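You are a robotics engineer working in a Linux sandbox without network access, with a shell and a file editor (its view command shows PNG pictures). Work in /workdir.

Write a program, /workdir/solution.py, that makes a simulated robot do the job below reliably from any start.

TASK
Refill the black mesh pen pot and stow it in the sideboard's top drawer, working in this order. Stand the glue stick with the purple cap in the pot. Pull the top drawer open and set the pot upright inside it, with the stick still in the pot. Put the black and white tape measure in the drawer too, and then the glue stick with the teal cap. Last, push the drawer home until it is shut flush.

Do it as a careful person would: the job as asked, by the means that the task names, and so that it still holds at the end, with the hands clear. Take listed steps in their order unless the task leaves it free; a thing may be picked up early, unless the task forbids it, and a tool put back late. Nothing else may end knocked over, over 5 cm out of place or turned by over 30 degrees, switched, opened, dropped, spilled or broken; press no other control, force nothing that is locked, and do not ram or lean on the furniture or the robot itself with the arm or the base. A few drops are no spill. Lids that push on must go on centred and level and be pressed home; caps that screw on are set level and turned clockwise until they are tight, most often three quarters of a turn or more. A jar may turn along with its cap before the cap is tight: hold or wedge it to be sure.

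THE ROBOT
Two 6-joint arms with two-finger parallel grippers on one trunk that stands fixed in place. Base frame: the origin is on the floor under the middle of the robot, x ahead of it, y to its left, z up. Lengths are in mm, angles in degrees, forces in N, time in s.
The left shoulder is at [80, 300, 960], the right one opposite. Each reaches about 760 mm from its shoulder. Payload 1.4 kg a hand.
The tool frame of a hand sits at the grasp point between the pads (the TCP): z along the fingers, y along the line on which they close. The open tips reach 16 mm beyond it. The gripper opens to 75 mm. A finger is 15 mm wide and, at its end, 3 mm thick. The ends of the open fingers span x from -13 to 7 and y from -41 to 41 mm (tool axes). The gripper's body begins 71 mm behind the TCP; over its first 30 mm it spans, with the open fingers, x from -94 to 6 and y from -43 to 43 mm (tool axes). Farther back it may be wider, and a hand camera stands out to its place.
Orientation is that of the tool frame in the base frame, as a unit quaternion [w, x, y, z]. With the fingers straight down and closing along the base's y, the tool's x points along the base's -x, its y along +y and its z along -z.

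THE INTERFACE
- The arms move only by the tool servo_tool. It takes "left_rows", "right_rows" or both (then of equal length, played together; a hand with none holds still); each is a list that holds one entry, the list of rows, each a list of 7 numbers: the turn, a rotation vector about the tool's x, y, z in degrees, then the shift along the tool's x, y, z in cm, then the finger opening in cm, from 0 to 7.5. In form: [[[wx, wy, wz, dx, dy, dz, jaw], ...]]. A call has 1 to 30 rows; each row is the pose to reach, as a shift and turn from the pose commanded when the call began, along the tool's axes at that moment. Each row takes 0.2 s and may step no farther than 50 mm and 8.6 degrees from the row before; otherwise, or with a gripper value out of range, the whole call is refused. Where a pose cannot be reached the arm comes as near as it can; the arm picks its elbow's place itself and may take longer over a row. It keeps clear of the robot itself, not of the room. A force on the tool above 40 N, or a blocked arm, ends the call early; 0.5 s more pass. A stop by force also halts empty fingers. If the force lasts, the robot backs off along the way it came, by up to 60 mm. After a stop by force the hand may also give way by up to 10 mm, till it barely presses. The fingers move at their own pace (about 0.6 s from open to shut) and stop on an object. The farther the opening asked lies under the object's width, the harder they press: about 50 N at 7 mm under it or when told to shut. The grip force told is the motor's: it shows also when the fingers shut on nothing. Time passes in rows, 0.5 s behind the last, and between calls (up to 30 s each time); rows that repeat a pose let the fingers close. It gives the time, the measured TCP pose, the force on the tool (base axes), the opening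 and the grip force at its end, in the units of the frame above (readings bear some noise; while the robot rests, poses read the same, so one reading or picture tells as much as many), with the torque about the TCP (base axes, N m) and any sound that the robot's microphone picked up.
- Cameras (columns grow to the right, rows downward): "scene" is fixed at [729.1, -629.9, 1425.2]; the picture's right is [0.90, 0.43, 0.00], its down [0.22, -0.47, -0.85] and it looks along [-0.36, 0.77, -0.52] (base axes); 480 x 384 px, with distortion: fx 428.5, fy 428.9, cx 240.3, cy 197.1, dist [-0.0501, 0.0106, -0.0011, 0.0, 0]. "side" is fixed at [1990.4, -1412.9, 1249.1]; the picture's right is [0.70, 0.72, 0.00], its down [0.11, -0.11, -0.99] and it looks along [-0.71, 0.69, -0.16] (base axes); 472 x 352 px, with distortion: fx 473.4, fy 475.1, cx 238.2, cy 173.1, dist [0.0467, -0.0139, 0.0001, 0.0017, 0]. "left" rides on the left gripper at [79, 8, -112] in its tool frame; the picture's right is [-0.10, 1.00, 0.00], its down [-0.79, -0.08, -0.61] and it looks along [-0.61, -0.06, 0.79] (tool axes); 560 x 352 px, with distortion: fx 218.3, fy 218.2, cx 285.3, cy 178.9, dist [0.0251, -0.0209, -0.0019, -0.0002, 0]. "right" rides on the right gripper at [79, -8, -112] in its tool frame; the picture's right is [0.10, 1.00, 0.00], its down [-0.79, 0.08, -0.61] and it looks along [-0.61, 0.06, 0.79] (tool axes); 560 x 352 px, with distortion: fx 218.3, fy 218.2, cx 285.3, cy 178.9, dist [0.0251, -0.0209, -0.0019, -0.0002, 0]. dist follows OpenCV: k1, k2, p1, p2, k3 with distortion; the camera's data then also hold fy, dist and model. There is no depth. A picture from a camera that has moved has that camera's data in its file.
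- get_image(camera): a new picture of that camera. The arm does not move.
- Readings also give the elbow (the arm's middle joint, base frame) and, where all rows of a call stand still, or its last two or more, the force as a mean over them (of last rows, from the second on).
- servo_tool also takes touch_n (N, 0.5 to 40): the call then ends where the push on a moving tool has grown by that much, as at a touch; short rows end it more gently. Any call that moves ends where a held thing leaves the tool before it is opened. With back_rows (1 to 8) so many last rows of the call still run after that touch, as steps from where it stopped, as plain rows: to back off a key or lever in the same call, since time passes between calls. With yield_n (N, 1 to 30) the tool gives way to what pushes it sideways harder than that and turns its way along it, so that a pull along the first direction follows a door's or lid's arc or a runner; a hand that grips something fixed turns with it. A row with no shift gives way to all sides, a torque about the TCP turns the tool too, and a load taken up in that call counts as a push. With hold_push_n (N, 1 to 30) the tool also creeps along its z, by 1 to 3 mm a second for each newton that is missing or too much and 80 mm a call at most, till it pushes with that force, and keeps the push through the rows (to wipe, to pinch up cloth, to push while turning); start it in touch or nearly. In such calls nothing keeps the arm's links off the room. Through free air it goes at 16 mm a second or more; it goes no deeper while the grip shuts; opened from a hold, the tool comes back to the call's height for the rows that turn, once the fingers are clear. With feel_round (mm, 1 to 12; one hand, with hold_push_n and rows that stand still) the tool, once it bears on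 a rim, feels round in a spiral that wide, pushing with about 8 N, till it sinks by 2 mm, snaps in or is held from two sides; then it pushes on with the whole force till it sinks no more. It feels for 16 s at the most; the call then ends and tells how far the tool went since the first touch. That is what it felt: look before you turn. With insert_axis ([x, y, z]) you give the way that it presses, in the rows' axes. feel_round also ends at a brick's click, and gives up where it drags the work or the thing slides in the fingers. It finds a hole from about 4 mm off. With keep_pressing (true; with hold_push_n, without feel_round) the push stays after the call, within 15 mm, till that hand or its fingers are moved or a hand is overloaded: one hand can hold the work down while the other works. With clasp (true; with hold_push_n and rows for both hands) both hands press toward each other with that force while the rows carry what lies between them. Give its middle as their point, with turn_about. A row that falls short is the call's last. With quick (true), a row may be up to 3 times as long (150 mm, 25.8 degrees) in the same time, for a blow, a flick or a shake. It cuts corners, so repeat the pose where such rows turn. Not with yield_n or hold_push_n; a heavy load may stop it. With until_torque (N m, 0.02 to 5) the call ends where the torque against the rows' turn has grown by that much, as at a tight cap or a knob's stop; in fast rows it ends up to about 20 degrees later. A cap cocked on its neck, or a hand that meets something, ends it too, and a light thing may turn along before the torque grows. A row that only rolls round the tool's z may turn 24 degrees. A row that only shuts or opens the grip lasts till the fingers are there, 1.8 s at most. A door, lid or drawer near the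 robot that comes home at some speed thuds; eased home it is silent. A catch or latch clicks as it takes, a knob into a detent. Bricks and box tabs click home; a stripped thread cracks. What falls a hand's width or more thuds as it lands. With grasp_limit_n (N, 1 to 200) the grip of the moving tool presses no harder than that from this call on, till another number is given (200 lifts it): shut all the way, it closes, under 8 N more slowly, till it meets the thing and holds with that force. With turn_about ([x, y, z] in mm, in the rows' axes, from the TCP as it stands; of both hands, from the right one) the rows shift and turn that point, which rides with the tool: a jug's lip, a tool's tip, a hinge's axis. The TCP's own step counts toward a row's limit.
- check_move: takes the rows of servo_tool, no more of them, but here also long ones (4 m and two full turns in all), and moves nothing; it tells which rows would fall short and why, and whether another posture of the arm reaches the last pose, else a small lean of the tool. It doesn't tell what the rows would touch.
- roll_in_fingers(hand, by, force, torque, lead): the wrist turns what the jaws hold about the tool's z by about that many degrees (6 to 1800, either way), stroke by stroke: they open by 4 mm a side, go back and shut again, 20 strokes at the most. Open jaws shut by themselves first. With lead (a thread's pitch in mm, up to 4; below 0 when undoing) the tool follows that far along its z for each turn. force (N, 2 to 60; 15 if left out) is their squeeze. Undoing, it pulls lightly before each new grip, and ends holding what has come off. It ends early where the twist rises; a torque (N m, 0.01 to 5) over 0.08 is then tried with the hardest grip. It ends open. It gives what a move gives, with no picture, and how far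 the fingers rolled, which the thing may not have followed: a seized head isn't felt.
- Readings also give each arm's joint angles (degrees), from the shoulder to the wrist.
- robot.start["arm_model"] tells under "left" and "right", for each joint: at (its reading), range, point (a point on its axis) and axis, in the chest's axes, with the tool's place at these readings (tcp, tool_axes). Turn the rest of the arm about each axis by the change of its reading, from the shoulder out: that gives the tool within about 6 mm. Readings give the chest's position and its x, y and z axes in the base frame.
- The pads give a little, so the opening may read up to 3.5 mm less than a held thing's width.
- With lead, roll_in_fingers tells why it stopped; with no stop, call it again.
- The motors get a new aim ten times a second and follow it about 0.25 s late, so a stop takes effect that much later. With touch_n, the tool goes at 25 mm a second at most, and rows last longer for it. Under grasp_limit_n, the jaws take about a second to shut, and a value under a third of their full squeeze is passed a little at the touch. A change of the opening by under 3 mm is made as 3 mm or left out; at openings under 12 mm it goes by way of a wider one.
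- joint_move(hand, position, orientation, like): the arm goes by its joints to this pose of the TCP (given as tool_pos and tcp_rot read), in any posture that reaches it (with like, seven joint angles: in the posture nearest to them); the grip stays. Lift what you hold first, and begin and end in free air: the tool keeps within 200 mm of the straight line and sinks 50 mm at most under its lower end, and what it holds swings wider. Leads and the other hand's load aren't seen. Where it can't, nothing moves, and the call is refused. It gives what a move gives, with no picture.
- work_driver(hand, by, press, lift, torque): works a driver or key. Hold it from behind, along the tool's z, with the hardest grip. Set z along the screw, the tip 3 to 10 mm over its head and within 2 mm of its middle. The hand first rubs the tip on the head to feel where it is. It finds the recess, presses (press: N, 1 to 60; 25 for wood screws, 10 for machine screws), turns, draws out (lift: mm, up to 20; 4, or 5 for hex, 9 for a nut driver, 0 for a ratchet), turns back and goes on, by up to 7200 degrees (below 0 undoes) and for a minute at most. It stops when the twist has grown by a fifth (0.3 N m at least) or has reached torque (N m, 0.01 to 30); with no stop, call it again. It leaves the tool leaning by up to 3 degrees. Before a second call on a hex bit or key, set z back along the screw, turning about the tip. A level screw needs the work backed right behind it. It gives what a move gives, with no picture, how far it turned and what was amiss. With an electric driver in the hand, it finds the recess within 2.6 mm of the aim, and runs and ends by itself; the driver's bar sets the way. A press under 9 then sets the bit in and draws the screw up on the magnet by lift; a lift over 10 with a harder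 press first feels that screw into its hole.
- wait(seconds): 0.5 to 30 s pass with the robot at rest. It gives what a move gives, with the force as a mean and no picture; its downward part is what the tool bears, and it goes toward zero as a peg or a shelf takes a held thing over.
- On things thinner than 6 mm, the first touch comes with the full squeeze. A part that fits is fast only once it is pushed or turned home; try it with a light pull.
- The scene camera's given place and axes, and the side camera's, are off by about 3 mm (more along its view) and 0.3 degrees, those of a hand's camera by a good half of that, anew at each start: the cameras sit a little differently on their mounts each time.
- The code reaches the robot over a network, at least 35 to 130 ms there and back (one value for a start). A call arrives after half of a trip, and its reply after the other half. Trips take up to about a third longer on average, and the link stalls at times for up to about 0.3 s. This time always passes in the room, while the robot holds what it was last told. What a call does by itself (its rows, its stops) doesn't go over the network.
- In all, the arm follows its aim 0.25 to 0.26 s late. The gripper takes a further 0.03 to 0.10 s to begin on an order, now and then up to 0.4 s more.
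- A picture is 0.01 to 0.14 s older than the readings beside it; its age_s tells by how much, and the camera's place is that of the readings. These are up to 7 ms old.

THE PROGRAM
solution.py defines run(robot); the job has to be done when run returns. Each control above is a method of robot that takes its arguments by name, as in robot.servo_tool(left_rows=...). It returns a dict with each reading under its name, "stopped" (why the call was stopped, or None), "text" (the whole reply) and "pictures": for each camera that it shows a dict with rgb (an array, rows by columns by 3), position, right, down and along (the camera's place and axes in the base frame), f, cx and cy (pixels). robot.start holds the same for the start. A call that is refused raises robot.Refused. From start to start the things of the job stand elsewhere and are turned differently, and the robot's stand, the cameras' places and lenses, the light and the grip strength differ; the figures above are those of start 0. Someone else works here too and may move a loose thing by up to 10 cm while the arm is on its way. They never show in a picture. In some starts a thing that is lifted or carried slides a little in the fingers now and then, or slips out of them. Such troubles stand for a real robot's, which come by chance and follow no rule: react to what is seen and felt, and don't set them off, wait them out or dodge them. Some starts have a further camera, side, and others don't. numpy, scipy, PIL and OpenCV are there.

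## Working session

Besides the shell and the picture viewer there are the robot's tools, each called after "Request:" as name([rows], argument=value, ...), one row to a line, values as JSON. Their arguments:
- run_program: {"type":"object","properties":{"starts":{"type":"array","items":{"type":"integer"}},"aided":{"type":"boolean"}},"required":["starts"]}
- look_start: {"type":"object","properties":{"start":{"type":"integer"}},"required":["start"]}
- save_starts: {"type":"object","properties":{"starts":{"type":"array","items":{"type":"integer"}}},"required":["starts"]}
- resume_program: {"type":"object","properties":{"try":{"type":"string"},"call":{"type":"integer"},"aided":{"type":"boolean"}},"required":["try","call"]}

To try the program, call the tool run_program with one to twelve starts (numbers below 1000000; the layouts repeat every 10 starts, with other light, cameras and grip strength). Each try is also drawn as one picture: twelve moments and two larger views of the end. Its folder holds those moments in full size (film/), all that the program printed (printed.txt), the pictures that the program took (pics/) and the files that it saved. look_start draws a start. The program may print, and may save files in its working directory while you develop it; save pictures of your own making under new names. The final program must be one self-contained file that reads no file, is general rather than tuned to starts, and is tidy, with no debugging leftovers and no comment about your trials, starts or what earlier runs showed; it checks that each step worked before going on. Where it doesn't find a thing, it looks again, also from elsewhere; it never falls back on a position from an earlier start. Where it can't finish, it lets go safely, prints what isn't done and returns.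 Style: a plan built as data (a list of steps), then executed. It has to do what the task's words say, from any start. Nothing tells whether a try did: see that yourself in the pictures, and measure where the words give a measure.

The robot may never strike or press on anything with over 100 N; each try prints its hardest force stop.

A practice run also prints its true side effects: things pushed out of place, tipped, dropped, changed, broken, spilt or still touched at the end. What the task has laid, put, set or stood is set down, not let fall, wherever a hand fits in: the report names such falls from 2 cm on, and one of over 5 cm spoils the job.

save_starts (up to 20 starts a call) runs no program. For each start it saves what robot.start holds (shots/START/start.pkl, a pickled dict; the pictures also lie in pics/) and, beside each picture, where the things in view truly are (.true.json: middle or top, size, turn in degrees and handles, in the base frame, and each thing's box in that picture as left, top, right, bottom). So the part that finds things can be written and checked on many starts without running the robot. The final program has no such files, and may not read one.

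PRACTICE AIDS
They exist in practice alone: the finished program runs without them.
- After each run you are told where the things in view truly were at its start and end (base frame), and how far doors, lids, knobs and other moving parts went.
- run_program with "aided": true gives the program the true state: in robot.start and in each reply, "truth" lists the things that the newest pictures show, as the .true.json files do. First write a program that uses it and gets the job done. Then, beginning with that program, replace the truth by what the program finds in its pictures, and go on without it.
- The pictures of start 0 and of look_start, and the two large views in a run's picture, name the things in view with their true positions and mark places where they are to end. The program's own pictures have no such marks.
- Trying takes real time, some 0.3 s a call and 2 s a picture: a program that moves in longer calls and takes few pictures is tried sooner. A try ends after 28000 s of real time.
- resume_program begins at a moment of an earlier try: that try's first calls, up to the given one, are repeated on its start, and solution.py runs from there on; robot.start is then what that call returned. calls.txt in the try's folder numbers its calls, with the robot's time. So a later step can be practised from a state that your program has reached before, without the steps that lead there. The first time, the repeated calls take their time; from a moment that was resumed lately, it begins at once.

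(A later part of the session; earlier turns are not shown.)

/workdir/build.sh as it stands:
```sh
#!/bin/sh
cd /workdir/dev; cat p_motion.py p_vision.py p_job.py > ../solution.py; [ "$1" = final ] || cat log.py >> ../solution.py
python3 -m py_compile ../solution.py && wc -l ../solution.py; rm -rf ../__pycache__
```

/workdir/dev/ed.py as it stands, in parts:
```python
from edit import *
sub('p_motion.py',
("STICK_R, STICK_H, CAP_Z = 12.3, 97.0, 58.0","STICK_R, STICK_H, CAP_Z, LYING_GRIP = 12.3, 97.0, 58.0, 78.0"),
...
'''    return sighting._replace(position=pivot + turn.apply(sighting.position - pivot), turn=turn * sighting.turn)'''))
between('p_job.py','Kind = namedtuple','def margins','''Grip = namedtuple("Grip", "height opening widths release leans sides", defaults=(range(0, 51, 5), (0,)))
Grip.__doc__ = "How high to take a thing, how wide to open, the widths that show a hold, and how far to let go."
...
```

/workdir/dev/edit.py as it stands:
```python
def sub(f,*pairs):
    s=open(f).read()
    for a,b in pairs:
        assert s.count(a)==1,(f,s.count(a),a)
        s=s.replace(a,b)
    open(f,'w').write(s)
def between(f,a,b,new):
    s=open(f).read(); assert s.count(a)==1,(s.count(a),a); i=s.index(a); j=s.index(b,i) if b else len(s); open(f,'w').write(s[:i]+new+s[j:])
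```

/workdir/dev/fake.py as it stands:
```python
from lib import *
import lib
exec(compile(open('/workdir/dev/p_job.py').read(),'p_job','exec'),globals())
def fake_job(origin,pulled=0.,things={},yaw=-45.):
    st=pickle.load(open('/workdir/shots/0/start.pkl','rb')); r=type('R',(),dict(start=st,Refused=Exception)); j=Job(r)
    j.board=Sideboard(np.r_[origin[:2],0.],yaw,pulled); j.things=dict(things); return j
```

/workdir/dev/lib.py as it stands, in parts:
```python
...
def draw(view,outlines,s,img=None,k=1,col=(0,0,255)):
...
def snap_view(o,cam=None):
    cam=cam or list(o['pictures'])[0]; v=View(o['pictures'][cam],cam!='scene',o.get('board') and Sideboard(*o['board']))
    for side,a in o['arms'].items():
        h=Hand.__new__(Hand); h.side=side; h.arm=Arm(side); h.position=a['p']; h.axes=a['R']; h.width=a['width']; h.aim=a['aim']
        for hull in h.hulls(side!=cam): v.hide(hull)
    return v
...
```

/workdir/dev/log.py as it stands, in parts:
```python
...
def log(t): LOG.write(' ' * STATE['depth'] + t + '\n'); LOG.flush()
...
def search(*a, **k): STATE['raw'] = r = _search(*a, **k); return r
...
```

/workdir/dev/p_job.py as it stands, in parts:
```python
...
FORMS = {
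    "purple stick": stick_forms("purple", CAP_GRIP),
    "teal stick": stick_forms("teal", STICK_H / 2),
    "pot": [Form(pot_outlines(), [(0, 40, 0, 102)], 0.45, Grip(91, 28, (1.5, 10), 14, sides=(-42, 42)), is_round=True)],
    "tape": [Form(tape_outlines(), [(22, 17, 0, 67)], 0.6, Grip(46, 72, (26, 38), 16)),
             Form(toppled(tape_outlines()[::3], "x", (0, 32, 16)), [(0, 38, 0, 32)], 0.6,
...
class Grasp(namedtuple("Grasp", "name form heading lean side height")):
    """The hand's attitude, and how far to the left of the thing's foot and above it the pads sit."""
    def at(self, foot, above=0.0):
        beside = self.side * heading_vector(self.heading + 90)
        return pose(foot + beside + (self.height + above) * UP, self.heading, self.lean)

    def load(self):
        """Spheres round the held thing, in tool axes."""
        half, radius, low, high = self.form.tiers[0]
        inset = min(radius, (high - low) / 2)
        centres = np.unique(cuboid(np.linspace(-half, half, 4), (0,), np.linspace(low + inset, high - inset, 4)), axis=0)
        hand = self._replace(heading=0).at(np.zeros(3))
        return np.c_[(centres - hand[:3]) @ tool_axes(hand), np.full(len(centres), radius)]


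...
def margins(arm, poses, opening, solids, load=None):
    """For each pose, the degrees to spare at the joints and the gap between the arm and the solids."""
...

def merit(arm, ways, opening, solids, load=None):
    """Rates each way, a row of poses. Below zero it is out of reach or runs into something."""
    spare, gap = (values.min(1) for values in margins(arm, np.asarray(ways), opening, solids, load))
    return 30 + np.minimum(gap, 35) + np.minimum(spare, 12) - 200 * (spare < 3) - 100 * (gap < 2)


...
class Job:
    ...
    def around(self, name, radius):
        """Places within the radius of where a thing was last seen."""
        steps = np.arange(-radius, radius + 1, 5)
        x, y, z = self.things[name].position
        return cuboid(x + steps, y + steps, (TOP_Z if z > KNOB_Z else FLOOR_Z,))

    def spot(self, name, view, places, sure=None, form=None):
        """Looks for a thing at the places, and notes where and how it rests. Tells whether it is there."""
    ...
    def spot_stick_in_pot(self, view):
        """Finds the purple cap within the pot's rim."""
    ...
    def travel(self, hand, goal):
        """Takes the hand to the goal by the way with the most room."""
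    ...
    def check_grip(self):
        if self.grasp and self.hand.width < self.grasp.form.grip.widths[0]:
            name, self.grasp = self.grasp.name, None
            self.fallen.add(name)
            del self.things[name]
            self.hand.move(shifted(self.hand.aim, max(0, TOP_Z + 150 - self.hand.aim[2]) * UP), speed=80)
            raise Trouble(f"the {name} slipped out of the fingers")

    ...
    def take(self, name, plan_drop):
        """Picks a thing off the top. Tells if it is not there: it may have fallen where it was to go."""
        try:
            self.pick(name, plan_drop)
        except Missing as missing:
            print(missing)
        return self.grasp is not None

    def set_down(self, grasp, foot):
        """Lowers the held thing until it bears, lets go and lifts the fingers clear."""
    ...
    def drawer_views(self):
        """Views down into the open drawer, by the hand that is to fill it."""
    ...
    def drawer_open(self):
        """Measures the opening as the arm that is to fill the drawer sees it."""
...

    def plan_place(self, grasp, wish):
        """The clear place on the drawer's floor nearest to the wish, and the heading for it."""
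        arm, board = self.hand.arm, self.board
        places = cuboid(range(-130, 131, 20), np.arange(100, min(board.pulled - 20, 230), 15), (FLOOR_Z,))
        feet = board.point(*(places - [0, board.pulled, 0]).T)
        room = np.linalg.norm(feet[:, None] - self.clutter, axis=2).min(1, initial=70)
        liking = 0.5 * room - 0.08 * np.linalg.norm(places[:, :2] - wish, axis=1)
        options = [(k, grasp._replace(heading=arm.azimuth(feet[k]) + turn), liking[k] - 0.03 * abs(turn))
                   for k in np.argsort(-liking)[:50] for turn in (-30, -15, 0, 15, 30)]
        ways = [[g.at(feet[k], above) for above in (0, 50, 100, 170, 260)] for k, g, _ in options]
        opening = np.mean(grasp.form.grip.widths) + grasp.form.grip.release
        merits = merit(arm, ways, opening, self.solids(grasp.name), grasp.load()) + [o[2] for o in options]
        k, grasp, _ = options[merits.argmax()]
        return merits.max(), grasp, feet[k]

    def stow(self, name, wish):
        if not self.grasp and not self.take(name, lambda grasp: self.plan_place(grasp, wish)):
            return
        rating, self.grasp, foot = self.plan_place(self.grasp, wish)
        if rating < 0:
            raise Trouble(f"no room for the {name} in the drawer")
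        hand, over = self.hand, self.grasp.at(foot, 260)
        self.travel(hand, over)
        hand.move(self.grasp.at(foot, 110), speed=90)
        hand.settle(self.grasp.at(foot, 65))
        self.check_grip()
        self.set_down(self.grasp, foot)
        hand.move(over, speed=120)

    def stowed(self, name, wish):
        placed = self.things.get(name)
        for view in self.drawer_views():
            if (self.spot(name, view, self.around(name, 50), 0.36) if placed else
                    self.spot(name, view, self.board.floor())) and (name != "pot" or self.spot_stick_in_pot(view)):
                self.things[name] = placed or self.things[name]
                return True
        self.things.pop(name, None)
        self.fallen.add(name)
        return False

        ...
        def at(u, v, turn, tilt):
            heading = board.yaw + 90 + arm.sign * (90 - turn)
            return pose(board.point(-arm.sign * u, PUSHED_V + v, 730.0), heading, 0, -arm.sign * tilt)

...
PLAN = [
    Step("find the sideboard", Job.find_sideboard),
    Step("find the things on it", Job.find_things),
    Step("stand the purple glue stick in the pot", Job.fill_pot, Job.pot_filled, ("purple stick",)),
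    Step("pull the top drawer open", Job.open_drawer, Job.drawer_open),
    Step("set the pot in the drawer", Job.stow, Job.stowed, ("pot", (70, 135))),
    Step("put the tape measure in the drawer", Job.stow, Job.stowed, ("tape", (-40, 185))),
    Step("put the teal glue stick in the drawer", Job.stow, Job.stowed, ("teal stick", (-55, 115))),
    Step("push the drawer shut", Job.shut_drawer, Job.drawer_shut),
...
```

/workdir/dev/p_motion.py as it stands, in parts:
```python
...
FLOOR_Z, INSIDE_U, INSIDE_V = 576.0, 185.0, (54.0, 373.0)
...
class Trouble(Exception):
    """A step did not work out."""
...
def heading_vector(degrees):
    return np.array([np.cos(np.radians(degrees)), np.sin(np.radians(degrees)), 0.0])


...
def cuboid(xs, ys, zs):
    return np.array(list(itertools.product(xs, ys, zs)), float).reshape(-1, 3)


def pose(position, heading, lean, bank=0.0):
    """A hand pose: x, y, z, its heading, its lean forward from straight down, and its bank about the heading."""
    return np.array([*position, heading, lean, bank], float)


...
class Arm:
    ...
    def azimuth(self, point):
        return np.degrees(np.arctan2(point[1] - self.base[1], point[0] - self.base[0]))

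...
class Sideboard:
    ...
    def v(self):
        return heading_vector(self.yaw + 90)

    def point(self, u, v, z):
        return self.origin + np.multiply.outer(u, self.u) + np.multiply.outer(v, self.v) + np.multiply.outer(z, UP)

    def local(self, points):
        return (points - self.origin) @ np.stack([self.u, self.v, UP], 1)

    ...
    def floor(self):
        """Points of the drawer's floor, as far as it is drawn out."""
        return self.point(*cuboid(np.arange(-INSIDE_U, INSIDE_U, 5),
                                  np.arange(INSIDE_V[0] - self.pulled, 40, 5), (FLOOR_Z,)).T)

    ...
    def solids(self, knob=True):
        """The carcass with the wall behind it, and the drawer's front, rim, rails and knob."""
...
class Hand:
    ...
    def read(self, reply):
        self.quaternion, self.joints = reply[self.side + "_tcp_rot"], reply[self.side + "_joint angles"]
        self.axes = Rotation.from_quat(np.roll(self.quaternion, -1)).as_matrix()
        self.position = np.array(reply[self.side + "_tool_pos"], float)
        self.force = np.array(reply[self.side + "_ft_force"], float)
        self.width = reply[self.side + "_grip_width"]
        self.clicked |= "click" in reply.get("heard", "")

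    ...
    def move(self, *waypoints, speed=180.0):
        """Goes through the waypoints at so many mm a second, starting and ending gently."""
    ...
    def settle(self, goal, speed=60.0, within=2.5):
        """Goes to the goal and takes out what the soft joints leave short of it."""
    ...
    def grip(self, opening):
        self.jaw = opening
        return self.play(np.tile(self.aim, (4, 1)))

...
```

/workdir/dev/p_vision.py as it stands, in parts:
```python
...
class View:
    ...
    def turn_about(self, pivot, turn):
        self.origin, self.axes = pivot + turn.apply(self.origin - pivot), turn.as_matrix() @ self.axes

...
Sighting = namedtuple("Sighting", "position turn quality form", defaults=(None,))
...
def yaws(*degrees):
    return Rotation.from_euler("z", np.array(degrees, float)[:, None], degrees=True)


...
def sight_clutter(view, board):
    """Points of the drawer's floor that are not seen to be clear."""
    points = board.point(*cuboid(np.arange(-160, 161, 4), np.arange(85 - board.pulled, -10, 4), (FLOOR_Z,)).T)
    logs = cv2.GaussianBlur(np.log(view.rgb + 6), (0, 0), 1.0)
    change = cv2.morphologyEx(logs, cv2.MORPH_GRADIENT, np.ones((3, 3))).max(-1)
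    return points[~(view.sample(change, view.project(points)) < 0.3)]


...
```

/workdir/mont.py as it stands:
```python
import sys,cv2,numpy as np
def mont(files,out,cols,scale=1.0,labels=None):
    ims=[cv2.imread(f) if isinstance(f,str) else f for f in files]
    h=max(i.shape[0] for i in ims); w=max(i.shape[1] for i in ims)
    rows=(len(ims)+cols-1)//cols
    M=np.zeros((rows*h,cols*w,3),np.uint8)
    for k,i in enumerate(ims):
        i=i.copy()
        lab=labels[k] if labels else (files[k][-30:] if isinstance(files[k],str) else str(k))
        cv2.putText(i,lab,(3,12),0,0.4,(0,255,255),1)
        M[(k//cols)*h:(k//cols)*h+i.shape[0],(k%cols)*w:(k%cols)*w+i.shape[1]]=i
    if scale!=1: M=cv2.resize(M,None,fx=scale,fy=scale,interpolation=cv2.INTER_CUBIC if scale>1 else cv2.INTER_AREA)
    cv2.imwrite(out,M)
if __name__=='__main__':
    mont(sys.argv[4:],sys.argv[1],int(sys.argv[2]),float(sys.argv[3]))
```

```bash
cd /workdir/dev && cat > room.py <<'EOF'
from fake import *
from util import mont
import sys,re
def job_at(run,n):
    o=load(run,n); b=Sideboard(*o['board']); j=fake_job(b.origin,b.pulled,yaw=b.yaw)
    j.things={k:Sighting(p,Rotation.from_quat(q),1,FORMS[k][o['forms'][k]]) for k,(p,q) in o['things'].items()}
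    L=open(glob.glob(f'/workdir/runs/{run}*/log.txt')[0],errors='ignore').read()
    k=int(re.search(r'=== drawer_open.*?snap (\d+) left',L,re.S)[1]); od=load(run,k); v=snap_view(od)
    a=od['arms']['left']; v.turn_about(a['p'],Rotation.from_matrix(a['R']@Rotation.from_quat(a['droop']).as_matrix()@a['R'].T))
    j.clutter=sight_clutter(v,b); return j,v
def plan_img(j):
    b=j.board; img=np.full((320,440,3),255,np.uint8); P=lambda p:(int(220+b.local(p)[0]),int(20-b.local(p)[1]))
    cv2.rectangle(img,(35,20-10),(405,int(20-54+b.pulled)),(0,0,0),1)
    for c in j.clutter: cv2.circle(img,P(c),1,(160,160,160),-1)
    for n,t in j.things.items():
        if t.position[2]<700: cv2.circle(img,P(t.position),int(t.form.tiers[0][1]),(0,0,255),1)
    return img,P
if __name__=='__main__':
    ims=[]
    for run,name,k,h in (('019_start3','tape',0,48),('019_start4','tape',1,29),('019_start1','teal stick',1,20),('019_start8','teal stick',1,20)):
        n=len(glob.glob(f'/workdir/runs/{run}/snap_*')); j,v=job_at(run,n); img,P=plan_img(j)
        for lean in (0,10,20,30):
            r,g,f=j.plan_place(Grasp(name,FORMS[name][k],0,lean,0,h),(-40,185) if name=='tape' else (-55,115))
            print(run,name,lean,'%.0f'%r,'%.0f'%g.heading,j.board.local(f)+[0,j.board.pulled,0]); cv2.arrowedLine(img,P(f),P(f+30*heading_vector(g.heading)),(0,160,0) if r>0 else (255,0,0),1)
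        ims+=[cv2.resize(draw(v,[],None),(509,320))[:,35:475],img]
    mont(ims,'/workdir/view/a.png',4,1)
EOF
python3 room.py
```

```text
019_start3 tape 0 -259 -1 [-70. 175. 576.]
019_start3 tape 10 -33 -29 [-50. 205. 576.]
019_start3 tape 20 -34 -29 [-50. 205. 576.]
019_start3 tape 30 -35 -60 [-50. 190. 576.]
019_start4 tape 0 -44 -20 [-70. 145. 576.]
019_start4 tape 10 -31 -22 [-50. 130. 576.]
019_start4 tape 20 -31 -22 [-50. 130. 576.]
019_start4 tape 30 -37 -59 [-50. 205. 576.]
019_start1 teal stick 0 -41 -39 [-50. 100. 576.]
019_start1 teal stick 10 -36 -39 [-30. 100. 576.]
019_start1 teal stick 20 -35 -39 [-30. 100. 576.]
019_start1 teal stick 30 -33 -69 [-30. 100. 576.]
019_start8 teal stick 0 -53 -60 [-30. 160. 576.]
019_start8 teal stick 10 -47 -35 [-50. 115. 576.]
019_start8 teal stick 20 -40 -50 [-50. 115. 576.]
019_start8 teal stick 30 -40 -53 [-30. 100. 576.]
```

View /workdir/view/a.png

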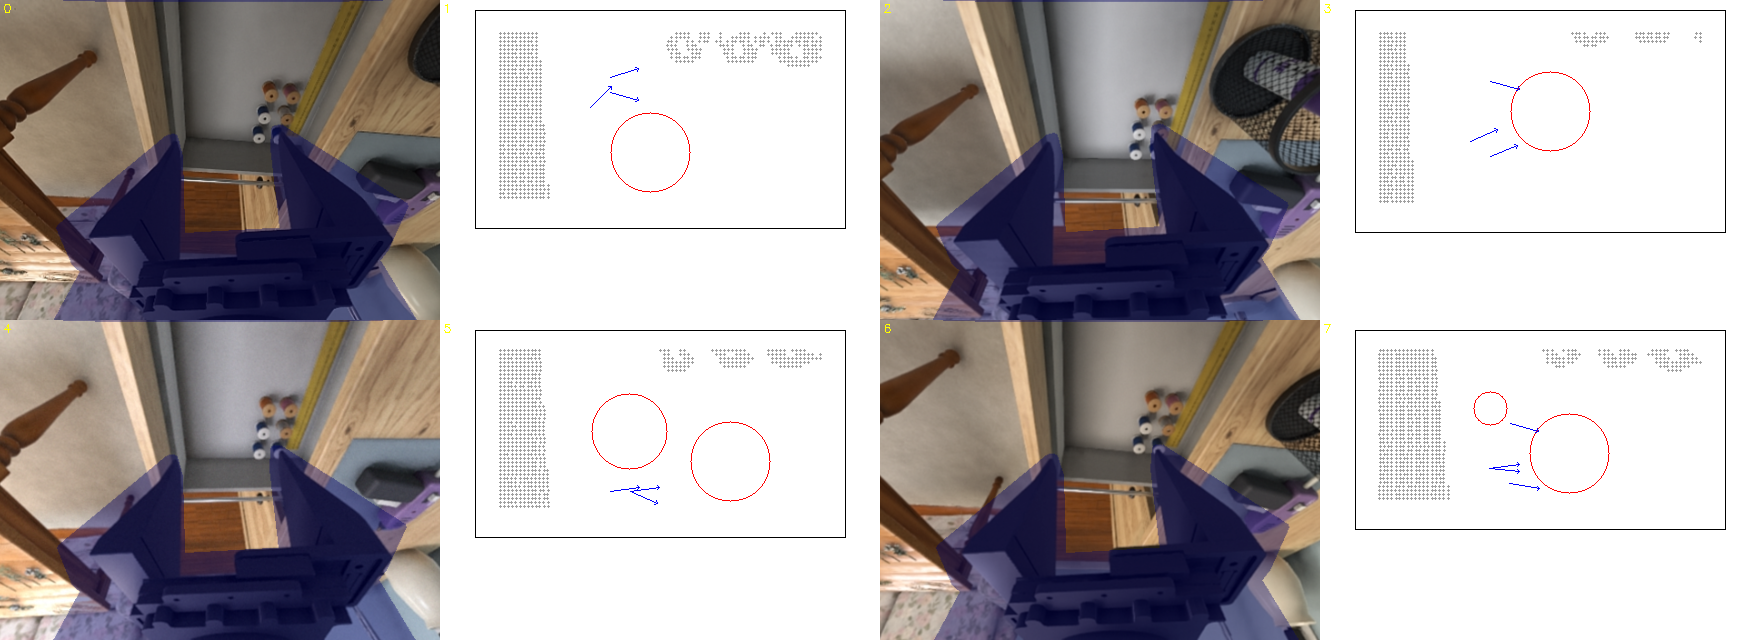

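```bash
cd /workdir/dev && cat > room2.py <<'EOF'
from fake import *
def gapmap(j,g,us,vs,turns):
    arm,b=j.hand.arm,j.board; out=np.zeros((len(vs),len(us))); best=np.zeros_like(out)
    op=np.mean(g.form.grip.widths)+g.form.grip.release
    for a,v in enumerate(vs):
        feet=b.point(np.array(us,float),np.full(len(us),v-b.pulled),np.full(len(us),FLOOR_Z))
        ways=np.array([[[g._replace(heading=arm.azimuth(f)+t).at(f,ab) for ab in (0,50,100,170,260)] for t in turns] for f in feet])
        sp,gp=margins(arm,ways,op,j.solids(g.name),g.load()); gp=np.where(sp.min(-1)>3,gp.min(-1),-99)
        out[a]=gp.max(1); best[a]=np.array(turns)[gp.argmax(1)]
    return out,best
if __name__=='__main__':
  us=list(range(-130,131,20)); vs=list(range(205,89,-23)); T=list(range(-75,76,15))
  for org in ((565,70),(494,140)):
    j=fake_job(np.array(org,float),250.)
    for name,k,lean,side,h in (('pot',0,25,39,91),('pot',0,25,-39,91),('tape',0,20,0,46),('teal stick',0,20,0,86),('teal stick',1,20,0,20)):
        m,bt=gapmap(j,Grasp(name,FORMS[name][k],0,lean,side,h),us,vs,T)
        print(org,name,k,lean,side); print('    '+''.join('%4d'%u for u in us))
        for v,r,t in zip(vs,m,bt): print('%4d'%v+''.join('%4d'%x if x>-99 else '   .' for x in r),' |',''.join('%4d'%x for x in t))
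EOF
python3 room2.py
```

```text
(565, 70) pot 0 25 39
    -130-110 -90 -70 -50 -30 -10  10  30  50  70  90 110 130
 205 -17  -5   3   3   2   2   2  -9   .   .   .   .   .   .  |   45  75  75  75  75  75  75  60 -75 -75 -75 -75 -75 -75
 182  -9  -6   3   9   8   7   7   6   .   .   .   .   .   .  |   30  45  60  60  60  60  60  60 -75 -75 -75 -75 -75 -75
 159  12  12   4  -3  10  15  15  15  15   .   .   .   .   .  |  -15 -15   0 -30  45  45  45  45  45 -75 -75 -75 -75 -75
 136  15  20   4   0  15  18  33  33  29   .   .   .   .   .  |  -15   0  15 -30 -30 -15 -15 -15  30 -75 -75 -75 -75 -75
 113  15  19   7  12  18  19  18  19  18   .   .   .   .   .  |  -15   0 -45 -45 -30 -30 -15   0  15 -75 -75 -75 -75 -75
  90  -3  -3  -3  -3  -4  -3  -4  -3  -4   .   .   .   .   .  |  -75 -75 -45 -75 -60 -45 -15  30  30 -75 -75 -75 -75 -75
(565, 70) pot 0 25 -39
    -130-110 -90 -70 -50 -30 -10  10  30  50  70  90 110 130
 205  14  14  14  14  15  14  15  15   .   .   .   .   .   .  |  -15 -30  30  30  15   0 -30 -30 -75 -75 -75 -75 -75 -75
 182  15  18   7   8  24  30  38  38   .   .   .   .   .   .  |    0 -30  30  30  15  15   0 -30 -75 -75 -75 -75 -75 -75
 159  15  18   1   3  10  21  26  26  26   .   .   .   .   .  |  -15 -30 -30  15  15   0 -15 -15 -15 -75 -75 -75 -75 -75
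 136   3   3   0   3   4   4   4   4   2   .   .   .   .   .  |  -15 -15 -15 -75 -60 -60 -60 -60 -15 -75 -75 -75 -75 -75
 113  -5  -5  -5  -5  -5  -5  -5  -5 -16   .   .   .   .   .  |   60  60  60  60  60 -75 -75 -75 -60 -75 -75 -75 -75 -75
  90  -7  -7  -8  -8 -22 -24 -24 -24 -24   .   .   .   .   .  |   75  75  75  75  60 -60 -60 -60 -60 -75 -75 -75 -75 -75
(565, 70) tape 0 20 0
    -130-110 -90 -70 -50 -30 -10  10  30  50  70  90 110 130
 205  -9  -8  -8  -8  -7  -7  -7   .   .   .   .   .   .   .  |  -15 -15  75  75  75  75 -15 -75 -75 -75 -75 -75 -75 -75
 182  -1  -1   0   0   2  15  15  15   .   .   .   .   .   .  |  -15  60  45  45 -30 -15 -15 -15 -75 -75 -75 -75 -75 -75
 159   0  -6  -5   2  12  24  36  38   .   .   .   .   .   .  |  -15  15  45  30  30 -30 -15 -15 -75 -75 -75 -75 -75 -75
 136  -1  -6   3   7  14  18  19  19   .   .   .   .   .   .  |  -15 -75 -60 -60 -45  15 -15 -15 -75 -75 -75 -75 -75 -75
 113  -1  -5  -5  -5  -2  -2  -2  -2   .   .   .   .   .   .  |  -15 -75 -75 -75 -15 -15 -15 -15 -75 -75 -75 -75 -75 -75
  90  -8  -3  -3  -3  -3  -3  -3 -18   .   .   .   .   .   .  |   75  75  75  75  75  75  75  15 -75 -75 -75 -75 -75 -75
(565, 70) teal stick 0 20 0
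    -130-110 -90 -70 -50 -30 -10  10  30  50  70  90 110 130
 205   0   0   0  -1   0   0  -5   .   .   .   .   .   .   .  |  -30 -15 -15 -15 -15 -15   0 -75 -75 -75 -75 -75 -75 -75
 182  22  12   6   6  10  21  23   .   .   .   .   .   .   .  |  -15 -15  60  60 -30 -15 -15 -75 -75 -75 -75 -75 -75 -75
 159  25  11   0   9  22  29  40   .   .   .   .   .   .   .  |  -15 -15 -15  30  30  15 -15 -75 -75 -75 -75 -75 -75 -75
 136  23  11   8   9  20  27  38   .   .   .   .   .   .   .  |  -15   0 -60 -45 -45  15   0 -75 -75 -75 -75 -75 -75 -75
 113  15  11   0   1   9  15  15   .   .   .   .   .   .   .  |    0   0   0 -30  15   0   0 -75 -75 -75 -75 -75 -75 -75
  90   0   0   0  -1  -1  -1  -7  -7   .   .   .   .   .   .  |   75  75  75  75  75  75   0   0 -75 -75 -75 -75 -75 -75
(565, 70) teal stick 1 20 0
    -130-110 -90 -70 -50 -30 -10  10  30  50  70  90 110 130
 205  -7 -10 -10  -9  -5  -4  -4  -3   .   .   .   .   .   .  |  -15  75  75  75 -15 -15 -15 -15 -75 -75 -75 -75 -75 -75
 182  -1  -6   3   3   6  16  20  20   .   .   .   .   .   .  |  -15  60  45  45  15 -15 -15 -15 -75 -75 -75 -75 -75 -75
 159  -1  -7 -11   2  10  25  37  45   .   .   .   .   .   .  |  -15  15 -60  30  30  15   0 -15 -75 -75 -75 -75 -75 -75
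 136  -1  -6   3   6   8  19  26  26   .   .   .   .   .   .  |  -15 -75 -60 -60 -45  15   0   0 -75 -75 -75 -75 -75 -75
 113  -2 -10 -12 -11   0   3   3   3   3   .   .   .   .   .  |  -15  15 -75 -30  15   0   0   0   0 -75 -75 -75 -75 -75
  90 -10 -10 -10 -10 -10 -10 -10 -10 -19   .   .   .   .   .  |   60  60  60  60  60  60  60  60   0 -75 -75 -75 -75 -75
(494, 140) pot 0 25 39
    -130-110 -90 -70 -50 -30 -10  10  30  50  70  90 110 130
 205 -18  -3   4   3   3   3   3   3   3   2   2   2  -9   .  |   45  75  75  75  75  75  75  75  75  75  75  75  60 -75
 182 -10  -7   3   4   6   7   8   9   8   8   7   7   6   .  |  -30  45  60  60  60  60  60  60  60  60  60  60  60 -75
 159  10  10   4   0  10  12  13  14  15  16  15  15  15  14  |  -15 -15   0  45  45  45  45  45  45  45  45  45  45  45
 136  15  21   4  -2  13  18  34  34  33  33  33  33  33  15  |  -30   0   0 -30 -30 -30 -15 -15 -15 -15 -15 -15 -15  30
 113  15  19   4  14  18  19  19  19  18  19  18  19  18  15  |  -15   0  15 -45 -30 -30   0 -30 -30 -30 -30 -30  15  15
  90  -3  -3  -3  -3  -3  -3  -3  -3  -4  -3  -4  -3  -4  -3  |    0 -60  75 -75 -30 -45 -75 -30 -30 -60 -30 -30 -15  15
(494, 140) pot 0 25 -39
    -130-110 -90 -70 -50 -30 -10  10  30  50  70  90 110 130
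 205  15  15  13  15  15  15  15  15  15  15  15  15  15   .  |  -30 -45  30  15  15 -15 -30 -30 -30  30 -30 -30 -30 -75
 182  15  17   2  12  23  27  38  38  38  37  38  37  35   .  |  -15 -30  30  15  15   0   0 -30 -30 -30 -30 -30 -30 -75
 159  15  18   1   4   7  24  27  27  27  26  26  26  26  14  |  -15 -30 -30  15 -60   0 -15 -15 -15 -15 -15 -15 -15 -45
 136   4   4   0   7   6   5   4   4   3   4   4   4   4   2  |  -15 -15 -30 -75 -75 -75 -75 -75 -60 -60 -60 -60 -60 -15
 113  -6  -5  -5  -5  -5  -5  -5  -5  -5  -5  -5  -5  -5 -16  |   60  60  60  60  60  60  60  60  60  60 -75 -75 -75 -60
  90  -6  -6  -6  -7  -7  -7  -8  -8  -8 -22 -24 -24 -24 -24  |   75  75  75  75  75  75  75  75  75  60 -60 -60 -60 -60
(494, 140) tape 0 20 0
    -130-110 -90 -70 -50 -30 -10  10  30  50  70  90 110 130
 205  -7  -8  -9  -9  -9  -9  -8  -8  -7  -7  -7  -7   .   .  |   60  60  60  60 -15 -15 -15 -15  75  75  75 -15 -75 -75
 182  -1   0   1   1   1  14  14  15  15  15  15  15  11   .  |  -30  45  45  45  45 -15 -15 -15 -15 -15 -15 -15 -15 -75
 159  -1  -8  -7   6  14  22  37  38  38  38  38  29   9   .  |  -15 -30 -60  30 -45  15 -30 -15 -15 -15 -15 -15 -15 -75
 136   0  -3  -1  11  14  17  19  19  19  19  19  19   7   .  |  -15 -75 -60 -60 -45 -30 -15 -15 -15 -15 -15 -15 -15 -75
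 113  -1  -6  -6  -5  -2  -1  -1  -2  -2  -2  -2  -2  -2   .  |  -15 -75 -75 -75 -15 -15 -15 -15 -15 -15 -15 -15 -15 -75
  90  -8  -3  -3  -3  -3  -3  -3  -3  -3  -3  -3  -3 -18   .  |   75  75  75  75  75  75  75  75  75  75  75  75  15 -75
(494, 140) teal stick 0 20 0
    -130-110 -90 -70 -50 -30 -10  10  30  50  70  90 110 130
 205   0   0   0  -1   0   0   0   0   0   0   0  -5   .   .  |  -30 -30 -30 -30 -30 -30 -15 -15 -15 -15 -15   0 -75 -75
 182  21  12   6   6   8  21  23  23  23  23  23  23   .   .  |  -30 -15  45  45 -30 -30 -15 -15 -15 -15 -15 -15 -75 -75
 159  22  12   1  13  17  30  40  46  46  46  46  43   .   .  |  -15 -15  30  30  30  15 -15 -15 -15 -15 -15 -15 -75 -75
 136  24  11   7  10  21  27  37  37  38  38  38  38   .   .  |  -15 -15 -60 -60 -45 -30   0   0   0   0   0   0 -75 -75
 113  14  11   0   0   9  15  15  15  15  15  15  15   .   .  |    0   0   0 -30  15   0   0   0   0   0   0   0 -75 -75
  90   0   0   0   0   0   0   0  -1  -1  -1  -1  -7  -7   .  |   75  75  75  75  75  75  75  75  75  75  75   0   0 -75
(494, 140) teal stick 1 20 0
    -130-110 -90 -70 -50 -30 -10  10  30  50  70  90 110 130
 205  -9 -10 -10 -11  -8  -7  -7  -6  -5  -5  -4  -4  -3   .  |   60  60  60  60 -15 -15 -15 -15 -15 -15 -15 -15 -15 -75
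 182  -2   0   2   3   4  16  18  18  19  19  20  20  11   .  |  -30  45  45  45  15 -15 -15 -15 -15 -15 -15 -15 -15 -75
 159  -1 -10  -7   4  14  27  38  43  44  44  45  30  10   .  |  -15  15 -60  30 -45  15 -30 -15 -15 -15 -15 -15 -15 -75
 136  -1  -3  -1   6   9  17  25  25  26  26  26  26   8   .  |  -15 -75 -60 -60 -45   0   0   0   0   0   0   0 -15 -75
 113  -1  -9 -12 -12  -2   3   3   3   3   3   3   3   3 -11  |  -15  15 -75 -75 -15   0   0   0   0   0   0   0   0   0
  90  -9 -10 -10 -10 -10 -10 -10 -10 -10 -11 -11 -10 -10 -18  |   60  60  60  60  60  60  60  60  60  75  75  60  60   0
```

```bash
cd /workdir/dev && cat > /tmp/e.py <<'EOF'
from edit import *
f='p_job.py'
between(f,'''    def plan_place(self, grasp, wish):''','''    def stowed(''','''    def plan_place(self, grasp, wish):
        """The clear place on the drawer's floor nearest to the wish, and the heading for it."""
        arm, board = self.hand.arm, self.board
        places = cuboid(range(-70, 111, 15), np.arange(100, min(board.pulled - 30, 225), 12), (FLOOR_Z,))
        feet = board.point(*(places - [0, board.pulled, 0]).T)
        room = np.linalg.norm(feet[:, None] - self.clutter, axis=2).min(1, initial=99) - sum(grasp.form.tiers[0][:2])
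        liking = np.minimum(room, 15) - 0.2 * np.linalg.norm(places[:, :2] - wish, axis=1)
        headings = arm.azimuth(feet.T)[:, None] + np.arange(-45, 46, 15)
        ways = grasp._replace(heading=headings).way_in(feet[:, None])
        opening = np.mean(grasp.form.grip.widths) + grasp.form.grip.release
        merits = merit(arm, ways, opening, self.solids(grasp.name), grasp.load(), ample=25)
        place, turn = np.unravel_index((merits + liking[:, None]).argmax(), merits.shape)
        return merits[place, turn] + liking[place], grasp._replace(heading=headings[place, turn]), feet[place]

    def stow(self, name, wish):
        if not self.grasp and not self.take(name, lambda grasp: self.plan_place(grasp, wish)):
            return
        rating, self.grasp, foot = self.plan_place(self.grasp, wish)
        if rating < -90:
            raise Trouble(f"no room for the {name} in the drawer")
        hand, way = self.hand, self.grasp.way_in(foot)
        self.travel(hand, way[0])
        hand.move(*way[1:3], speed=90)
        hand.settle(way[3])
        self.check_grip()
        self.set_down(self.grasp, foot)
        hand.move(*way[1::-1], speed=120)

''')
sub(f,('''    def load(self):''','''    def way_in(self, foot):
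        """Poses on a way down to the foot that begins nearer to the robot, as the arm reaches less far high up."""
        ahead = heading_vector(self.heading)
        return np.stack([self.at(foot - back * ahead, above)
                         for back, above in ((55, 260), (20, 180), (0, 120), (0, 65), (0, 0))], -2)

    def load(self):'''),
('''def merit(arm, ways, opening, solids, load=None):''','''def merit(arm, ways, opening, solids, load=None, ample=35.0):'''),
('''    spare, gap = (values.min(1) for values in margins(arm, np.asarray(ways), opening, solids, load))
    return 30 + np.minimum(gap, 35)''','''    spare, gap = (values.min(-1) for values in margins(arm, np.asarray(ways), opening, solids, load))
    return 30 + np.minimum(gap, ample)'''),
('("pot", (70, 135))','("pot", (100, 135))'),('("tape", (-40, 185))','("tape", (10, 180))'),('("teal stick", (-55, 115))','("teal stick", (-40, 125))'),
)
sub('p_motion.py',('''    return np.array([np.cos(np.radians(degrees)), np.sin(np.radians(degrees)), 0.0])''','''    angle = np.radians(degrees)
    return np.stack([np.cos(angle), np.sin(angle), 0 * angle], -1)'''),
('''    return np.array([*position, heading, lean, bank], float)''','''    return np.stack(np.broadcast_arrays(*np.moveaxis(position, -1, 0), heading, lean, bank), -1).astype(float)'''))
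EOF
PYTHONPATH=. python3 /tmp/e.py; cat > room3.py <<'EOF'
from room import *
import time
W={s.arguments[0]:s.arguments[1] for s in PLAN if s.action is Job.stow}
def gap_of(j,g,f):
    sp,gp=margins(j.hand.arm,g.way_in(f),np.mean(g.form.grip.widths)+g.form.grip.release,j.solids(g.name),g.load()); return sp.min(),gp.min()
j0,_=job_at('019_start3',18); CL=j0.board.local(j0.clutter)+[0,j0.board.pulled,0]
for org in ((565,70),(529,105),(494,140),(565,140)):
  for pulled in (240.,262.):
    for plean,side in ((25,39),(25,-39),(15,39)):
      j=fake_job(np.array(org,float),pulled); j.clutter=j.board.point(*(CL-[0,pulled,0]).T); row=[]; t0=time.time()
      for name,k,leans,sd,h,keep in (('pot',0,[plean],side,91,1),('tape',1,[10,20],0,22,0),('tape',0,[10,20,30],0,46,1),('teal stick',0,[10,20,30],0,86,0),('teal stick',1,[0,10,20],0,20,0)):
        r,g,f=max((j.plan_place(Grasp(name,FORMS[name][k],0,l,sd,h),W[name]) for l in leans),key=lambda x:x[0])
        p=j.board.local(f)+[0,pulled,0]; row.append('%s%d (%4d,%3d) h%3d l%2d s%2d g%3d'%(name[:3],k,p[0],p[1],g.heading,g.lean,*np.minimum(gap_of(j,g,f),99)))
        if keep: j.things[name]=Sighting(f,yaws(g.heading)[0],1,g.form)
      print(org,int(pulled),'%3d'%side,' | '.join(row))
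print((time.time()-t0)/12)
EOF
python3 room3.py
```

```text
(565, 70) 240  39 pot0 (  65,124) h-22 l25 s13 g 30 | tap1 ( -25,159) h-61 l20 s37 g 12 | tap0 ( -40,160) h-61 l10 s26 g 22 | tea0 ( -69,112) h-21 l10 s26 g 15 | tea1 ( -40,100) h-38 l10 s32 g -8
(565, 70) 240 -39 pot0 (  50,160) h-48 l25 s21 g 27 | tap1 ( -40,160) h-46 l20 s41 g  6 | tap0 ( -40,172) h-60 l20 s40 g 12 | tea0 ( -40,112) h-22 l10 s22 g 16 | tea1 ( -40,112) h-52 l20 s42 g -2
(565, 70) 240  39 pot0 (  20,124) h-21 l15 s15 g 25 | tap1 ( -40,172) h-60 l20 s39 g -1 | tap0 ( -54,184) h-58 l10 s28 g  4 | tea0 ( -69,124) h-35 l10 s26 g 20 | tea1 ( -54,124) h-20 l20 s44 g -7
(565, 70) 262  39 pot0 (  64,136) h-23 l25 s14 g 40 | tap1 ( -25,171) h-63 l20 s37 g 13 | tap0 ( -25,184) h-61 l20 s39 g 23 | tea0 ( -54,124) h-23 l10 s24 g 25 | tea1 ( -40,112) h-39 l20 s42 g  2
(565, 70) 262 -39 pot0 (  65,160) h-51 l25 s11 g 26 | tap1 ( -25,184) h-61 l20 s37 g 11 | tap0 ( -40,184) h-61 l10 s26 g 20 | tea0 ( -54,124) h-23 l10 s24 g 21 | tea1 ( -40,112) h-39 l20 s42 g  2
(565, 70) 262  39 pot0 (  34,124) h -9 l15 s11 g 29 | tap1 ( -40,172) h-77 l20 s39 g  8 | tap0 ( -54,172) h-77 l10 s26 g 17 | tea0 ( -69,112) h-24 l10 s26 g 17 | tea1 ( -40,112) h-54 l20 s42 g -9
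(529, 105) 240  39 pot0 (  94,124) h-37 l25 s22 g 30 | tap1 ( -10,147) h-47 l20 s44 g 17 | tap0 ( -10,159) h-61 l20 s43 g 26 | tea0 ( -70,123) h-18 l10 s31 g 22 | tea1 ( -40,112) h-51 l20 s48 g -7
(529, 105) 240 -39 pot0 (  94,160) h-48 l25 s25 g 27 | tap1 ( -10,147) h-32 l20 s44 g 18 | tap0 ( -10,159) h-61 l20 s43 g 26 | tea0 ( -70,123) h-18 l10 s31 g 22 | tea1 ( -40,112) h-51 l20 s48 g -7
(529, 105) 240  39 pot0 (  80,124) h -6 l15 s14 g 23 | tap1 ( -25,147) h-47 l20 s46 g 18 | tap0 ( -25,159) h-60 l20 s45 g 26 | tea0 ( -54,112) h-20 l10 s30 g 14 | tea1 ( -40,112) h-66 l20 s48 g -9
(529, 105) 262  39 pot0 (  94,135) h-53 l25 s12 g 41 | tap1 ( -10,171) h-62 l20 s44 g 24 | tap0 ( -10,171) h-62 l20 s43 g 32 | tea0 ( -54,124) h-22 l10 s30 g 22 | tea1 ( -55,112) h-38 l10 s44 g  2
(529, 105) 262 -39 pot0 (  94,160) h-50 l25 s27 g 26 | tap1 ( -25,171) h-61 l20 s46 g 24 | tap0 ( -10,171) h-62 l20 s43 g 27 | tea0 ( -54,124) h-22 l10 s30 g 22 | tea1 ( -55,112) h-38 l10 s44 g  2
(529, 105) 262  39 pot0 (  79,136) h -7 l15 s15 g 33 | tap1 ( -25,171) h-61 l20 s46 g 24 | tap0 ( -25,171) h-61 l20 s45 g 28 | tea0 ( -70,124) h-22 l10 s31 g 21 | tea1 ( -40,112) h-54 l20 s49 g -2
(494, 140) 240  39 pot0 (  94,135) h-50 l25 s37 g 25 | tap1 ( -10,148) h-46 l20 s50 g 18 | tap0 ( -10,160) h-59 l20 s47 g 26 | tea0 ( -70,123) h-32 l10 s34 g 20 | tea1 ( -40,112) h-50 l20 s53 g -8
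(494, 140) 240 -39 pot0 (  94,160) h-47 l25 s41 g 28 | tap1 ( -10,148) h-31 l20 s50 g 17 | tap0 ( -10,160) h-59 l20 s47 g 26 | tea0 ( -70,123) h-32 l10 s34 g 20 | tea1 ( -40,112) h-50 l20 s53 g -8
(494, 140) 240  39 pot0 (  94,135) h-50 l15 s17 g 26 | tap1 ( -10,148) h-46 l20 s50 g 18 | tap0 ( -10,160) h-59 l20 s47 g 26 | tea0 ( -70,123) h-32 l10 s34 g 20 | tea1 ( -40,112) h-50 l20 s53 g -8
(494, 140) 262  39 pot0 (  94,135) h-52 l25 s38 g 41 | tap1 ( -10,172) h-60 l20 s50 g 23 | tap0 ( -10,172) h-60 l20 s48 g 32 | tea0 ( -54,124) h-21 l10 s33 g 21 | tea1 ( -55,112) h-38 l10 s48 g  2
(494, 140) 262 -39 pot0 (  94,160) h-49 l25 s42 g 27 | tap1 ( -25,171) h-60 l20 s51 g 24 | tap0 ( -10,172) h-60 l20 s48 g 27 | tea0 ( -54,124) h-21 l10 s33 g 21 | tea1 ( -55,112) h-38 l10 s48 g  2
(494, 140) 262  39 pot0 (  94,135) h-52 l15 s19 g 30 | tap1 ( -10,172) h-60 l20 s50 g 23 | tap0 ( -10,172) h-60 l20 s48 g 32 | tea0 ( -54,124) h-21 l10 s33 g 21 | tea1 ( -55,112) h-38 l10 s48 g  2
(565, 140) 240  39 pot0 (  94,124) h-32 l25 s14 g 30 | tap1 ( -25,147) h-41 l20 s44 g 18 | tap0 ( -10,159) h-55 l20 s41 g 24 | tea0 ( -69,124) h-27 l10 s30 g 21 | tea1 ( -40,112) h-59 l20 s47 g -6
(565, 140) 240 -39 pot0 (  94,160) h-43 l25 s14 g 28 | tap1 ( -10,147) h-41 l20 s42 g 18 | tap0 ( -10,159) h-55 l20 s41 g 24 | tea0 ( -69,124) h-27 l10 s30 g 21 | tea1 ( -40,112) h-59 l20 s47 g -6
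(565, 140) 240  39 pot0 (  65,124) h-16 l15 s10 g 24 | tap1 ( -25,159) h-69 l20 s41 g 11 | tap0 ( -25,159) h-54 l20 s43 g 18 | tea0 ( -69,112) h-28 l10 s30 g 16 | tea1 ( -40,112) h-59 l20 s47 g -7
(565, 140) 262  39 pot0 (  94,135) h-33 l25 s16 g 41 | tap1 ( -10,171) h-56 l20 s41 g 21 | tap0 ( -10,171) h-56 l20 s42 g 32 | tea0 ( -70,136) h-13 l10 s30 g 25 | tea1 ( -40,112) h-47 l20 s48 g  1
(565, 140) 262 -39 pot0 (  94,160) h-45 l25 s19 g 28 | tap1 ( -25,171) h-55 l20 s44 g 24 | tap0 ( -10,171) h-56 l20 s42 g 26 | tea0 ( -70,136) h-13 l10 s30 g 25 | tea1 ( -40,112) h-47 l20 s48 g  1
(565, 140) 262  39 pot0 (  64,136) h-17 l15 s12 g 34 | tap1 ( -40,172) h-70 l20 s43 g 20 | tap0 ( -25,184) h-54 l20 s43 g 21 | tea0 ( -40,124) h-31 l10 s28 g 19 | tea1 ( -40,124) h-61 l20 s47 g  2
0.08132815361022949
```

```bash
cd /workdir && sed -i 's/if rating < -90:/if rating < -70:/' dev/p_job.py && grep -a -v '   T ' runs/019_start6/log.txt | cut -c1-230 | awk '/=== stow \(tape/{f=1} f' | grep -a 'spot (tape\|TROUBLE\|===\|RESYNC\|set_down\|plan_grasp\|snap.*left' | head -40; grep -a 'stowed -> True' -B4 runs/019_start6/log.txt | grep -a 'spot (tape' | cut -c1-250
```

```text
=== stow (tape,(-40,185))
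 < plan_grasp (tape,.) ((tape,form,16.7,20,0,46),True) 
  snap 22 left
  < spot (tape,.,[56.6 400.7 800.0 56.6 405.7 800.0]) True S([213.9 541.5 812.3] yaw-161 tilt0 q0.90) raw S([203.8 542.9 807.5] yaw-160 tilt4 q0.90) droop [-1.3 -1.9 0.2]
 < plan_grasp (tape,.) ((tape,form,19.5,20,0,46),True) 
  snap 23 left
  < spot (tape,.,[193.9 521.5 800.0 193.9 526.5 800.0],0.4,form) True S([212.6 539.7 806.2] yaw-160 tilt0 q0.80) raw S([208.7 540.0 806.3] yaw-160 tilt3 q0.80) droop [-0.6 -3.7 -0.1]
  snap 24 left
  < spot (tape,.,[192.6 519.7 800.0 192.6 524.7 800.0],0.4,form) True S([209.1 539.0 803.4] yaw19 tilt0 q0.80) raw S([208.8 538.8 803.4] yaw19 tilt0 q0.80) droop [-0.7 -4.0 -0.1]
 !! TROUBLE the tape slipped out of the fingers
=== stow (tape,(-40,185))
  < spot (tape,.,[-3.0 639.3 800.0 1.2 643.6 800.0]) True S(lying [223.7 477.5 800.0] yaw35 tilt0 q0.84) raw S([223.7 477.5 800.0] yaw35 tilt0 q0.84) droop [-0.7 -4.0 -0.1]
 < plan_grasp (tape,.) ((tape,form,34.6,10,0,22),True) 
  snap 26 left
  < spot (tape,.,[83.7 337.5 800.0 83.7 342.5 800.0]) True S(lying [236.2 472.1 805.7] yaw37 tilt0 q0.76) raw S([238.7 476.2 807.0] yaw37 tilt2 q0.76) droop [-0.7 -4.0 -0.1]
 < plan_grasp (tape,.) ((tape,form,37.4,10,0,22),True) 
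  snap 27 left
  < spot (tape,.,[216.2 452.1 800.0 216.2 457.1 800.0],0.4,form) True S(lying [233.2 472.0 800.9] yaw49 tilt0 q0.64) raw S([236.4 475.5 800.9] yaw49 tilt4 q0.64) droop [-1.0 -3.9 0.0]
  l #125 t204 aim [233.2 472.0 822.9 37.4 10.0 0.0] err [-0.5 4.1 20.4] F [0.5 0.4 0.1] w75.0  stopped in row 6 (left hand): the force on the tool passed its limit at 40 N (the readings are from after the  RESYNC
 < plan_grasp (tape,.) ((tape,form,48.8,5,0,22),True) 
  snap 28 left
  < spot (tape,.,[93.2 332.0 800.0 93.2 337.0 800.0]) True S(lying [239.4 477.5 806.6] yaw37 tilt0 q0.76) raw S([237.8 482.3 807.3] yaw37 tilt2 q0.76) droop [-1.0 -3.9 0.0]
 < plan_grasp (tape,.) ((tape,form,36.6,10,0,22),True) 
  snap 29 left
  < spot (tape,.,[219.4 457.5 800.0 219.4 462.5 800.0],0.4,form) True S(lying [236.9 477.4 802.6] yaw32 tilt0 q0.58) raw S([235.0 479.7 802.7] yaw32 tilt3 q0.58) droop [-0.9 -4.4 -0.0]
  snap 30 left
  < spot (tape,.,[216.9 457.4 800.0 216.9 462.4 800.0],0.4,form) True S(lying [233.0 477.5 803.3] yaw39 tilt0 q0.60) raw S([234.0 478.2 803.2] yaw39 tilt3 q0.60) droop [-0.9 -4.4 -0.0]
 l #139 t226 aim [214.6 454.1 950.8 36.6 10.0 0.0] err [-0.8 -0.4 -3.2] F [0.9 -1.1 0.1] w0.0  stopped in row 9 (left hand): the held thing left the tool; the commanded pose is now the measured one RESYNC
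 !! TROUBLE the tape slipped out of the fingers
=== stow (tape,(-40,185))
  < spot (tape,.,[-3.0 639.3 800.0 1.2 643.6 800.0]) True S(lying [176.6 459.5 800.1] yaw51 tilt0 q0.67) raw S([176.6 459.5 800.1] yaw51 tilt0 q0.67) droop [-0.9 -4.4 -0.0]
 < plan_grasp (tape,.) ((tape,form,50.8,0,0,22),True) 
  snap 32 left
  < spot (tape,.,[36.6 319.5 800.0 36.6 324.5 800.0]) True S(lying [191.2 442.8 806.9] yaw56 tilt0 q0.81) raw S([189.6 460.4 806.7] yaw55 tilt7 q0.81) droop [-0.9 -4.4 -0.0]
 < plan_grasp (tape,.) ((tape,form,55.5,0,0,22),True) 
  snap 33 left
  < spot (tape,.,[171.2 422.8 800.0 171.2 427.8 800.0],0.4,form) True S(lying [186.4 447.5 803.0] yaw55 tilt0 q0.60) raw S([187.5 456.7 804.2] yaw55 tilt8 q0.60) droop [-0.9 -4.4 -0.0]
  snap 34 left
  < spot (tape,.,[166.4 427.5 800.0 166.4 432.5 800.0],0.4,form) True S(lying [185.3 449.5 804.0] yaw56 tilt0 q0.56) raw S([186.4 456.9 804.6] yaw56 tilt7 q0.56) droop [-0.9 -4.4 -0.0]
 < plan_grasp (tape,.) ((tape,form,55.7,0,0,22),True) 
< spot (tape,.,[208.6 127.0 576.0 212.1 130.6 576.0]) True S([536.0 102.0 576.3] yaw140 tilt0 q0.60) raw S([569.7 72.6 576.6] yaw-66 tilt0 q0.48) droop [-0.9 -4.5 0.0]
```

```bash
cd /workdir/dev && cat > /tmp/e.py <<'EOF'
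from edit import *
f='p_job.py'
sub(f,('''        room = np.linalg.norm(feet[:, None] - self.clutter, axis=2).min(1, initial=99) - sum(grasp.form.tiers[0][:2])
''','''        room = self.room(feet) - sum(grasp.form.tiers[0][:2])
'''),
('''    def plan_place(self''','''    def room(self, points):
        """How far points of the drawer's floor are from what lay there before."""
        return np.linalg.norm(points[:, None] - self.clutter, axis=2).min(1, initial=99)

    def plan_place(self'''),
('''        placed = self.things.get(name)
        for view in self.drawer_views():
            if (self.spot(name, view, self.around(name, 50), 0.36) if placed else
                    self.spot(name, view, self.board.floor())) and (name != "pot" or self.spot_stick_in_pot(view)):
''','''        """The thing shows where it was set down or, if it fell, anywhere on the drawer's floor."""
        placed, floor = self.things.get(name), self.board.floor()
        places, sure = (self.around(name, 50), 0.36) if placed else (floor[self.room(floor) > 25], None)
        for view in self.drawer_views():
            if self.spot(name, view, places, sure) and (name != "pot" or self.spot_stick_in_pot(view)):
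'''))
sub('p_motion.py',('''        return self.point(*cuboid(np.arange(-INSIDE_U, INSIDE_U, 5),
                                  np.arange(INSIDE_V[0] - self.pulled, 40, 5), (FLOOR_Z,)).T)''','''        return self.point(*cuboid(np.arange(-160, 161, 4), np.arange(80 - self.pulled, -10, 4), (FLOOR_Z,)).T)'''),
('"""Points of the drawer\'s floor, as far as it is drawn out."""','"""Points of the drawer\'s floor, short of its walls and as far as it is drawn out."""'))
sub('p_vision.py',('''    points = board.point(*cuboid(np.arange(-160, 161, 4), np.arange(85 - board.pulled, -10, 4), (FLOOR_Z,)).T)
''','''    points = board.floor()
'''))
EOF
PYTHONPATH=. python3 /tmp/e.py; cd ..; ./build.sh
```

```text
1388 ../solution.py
```

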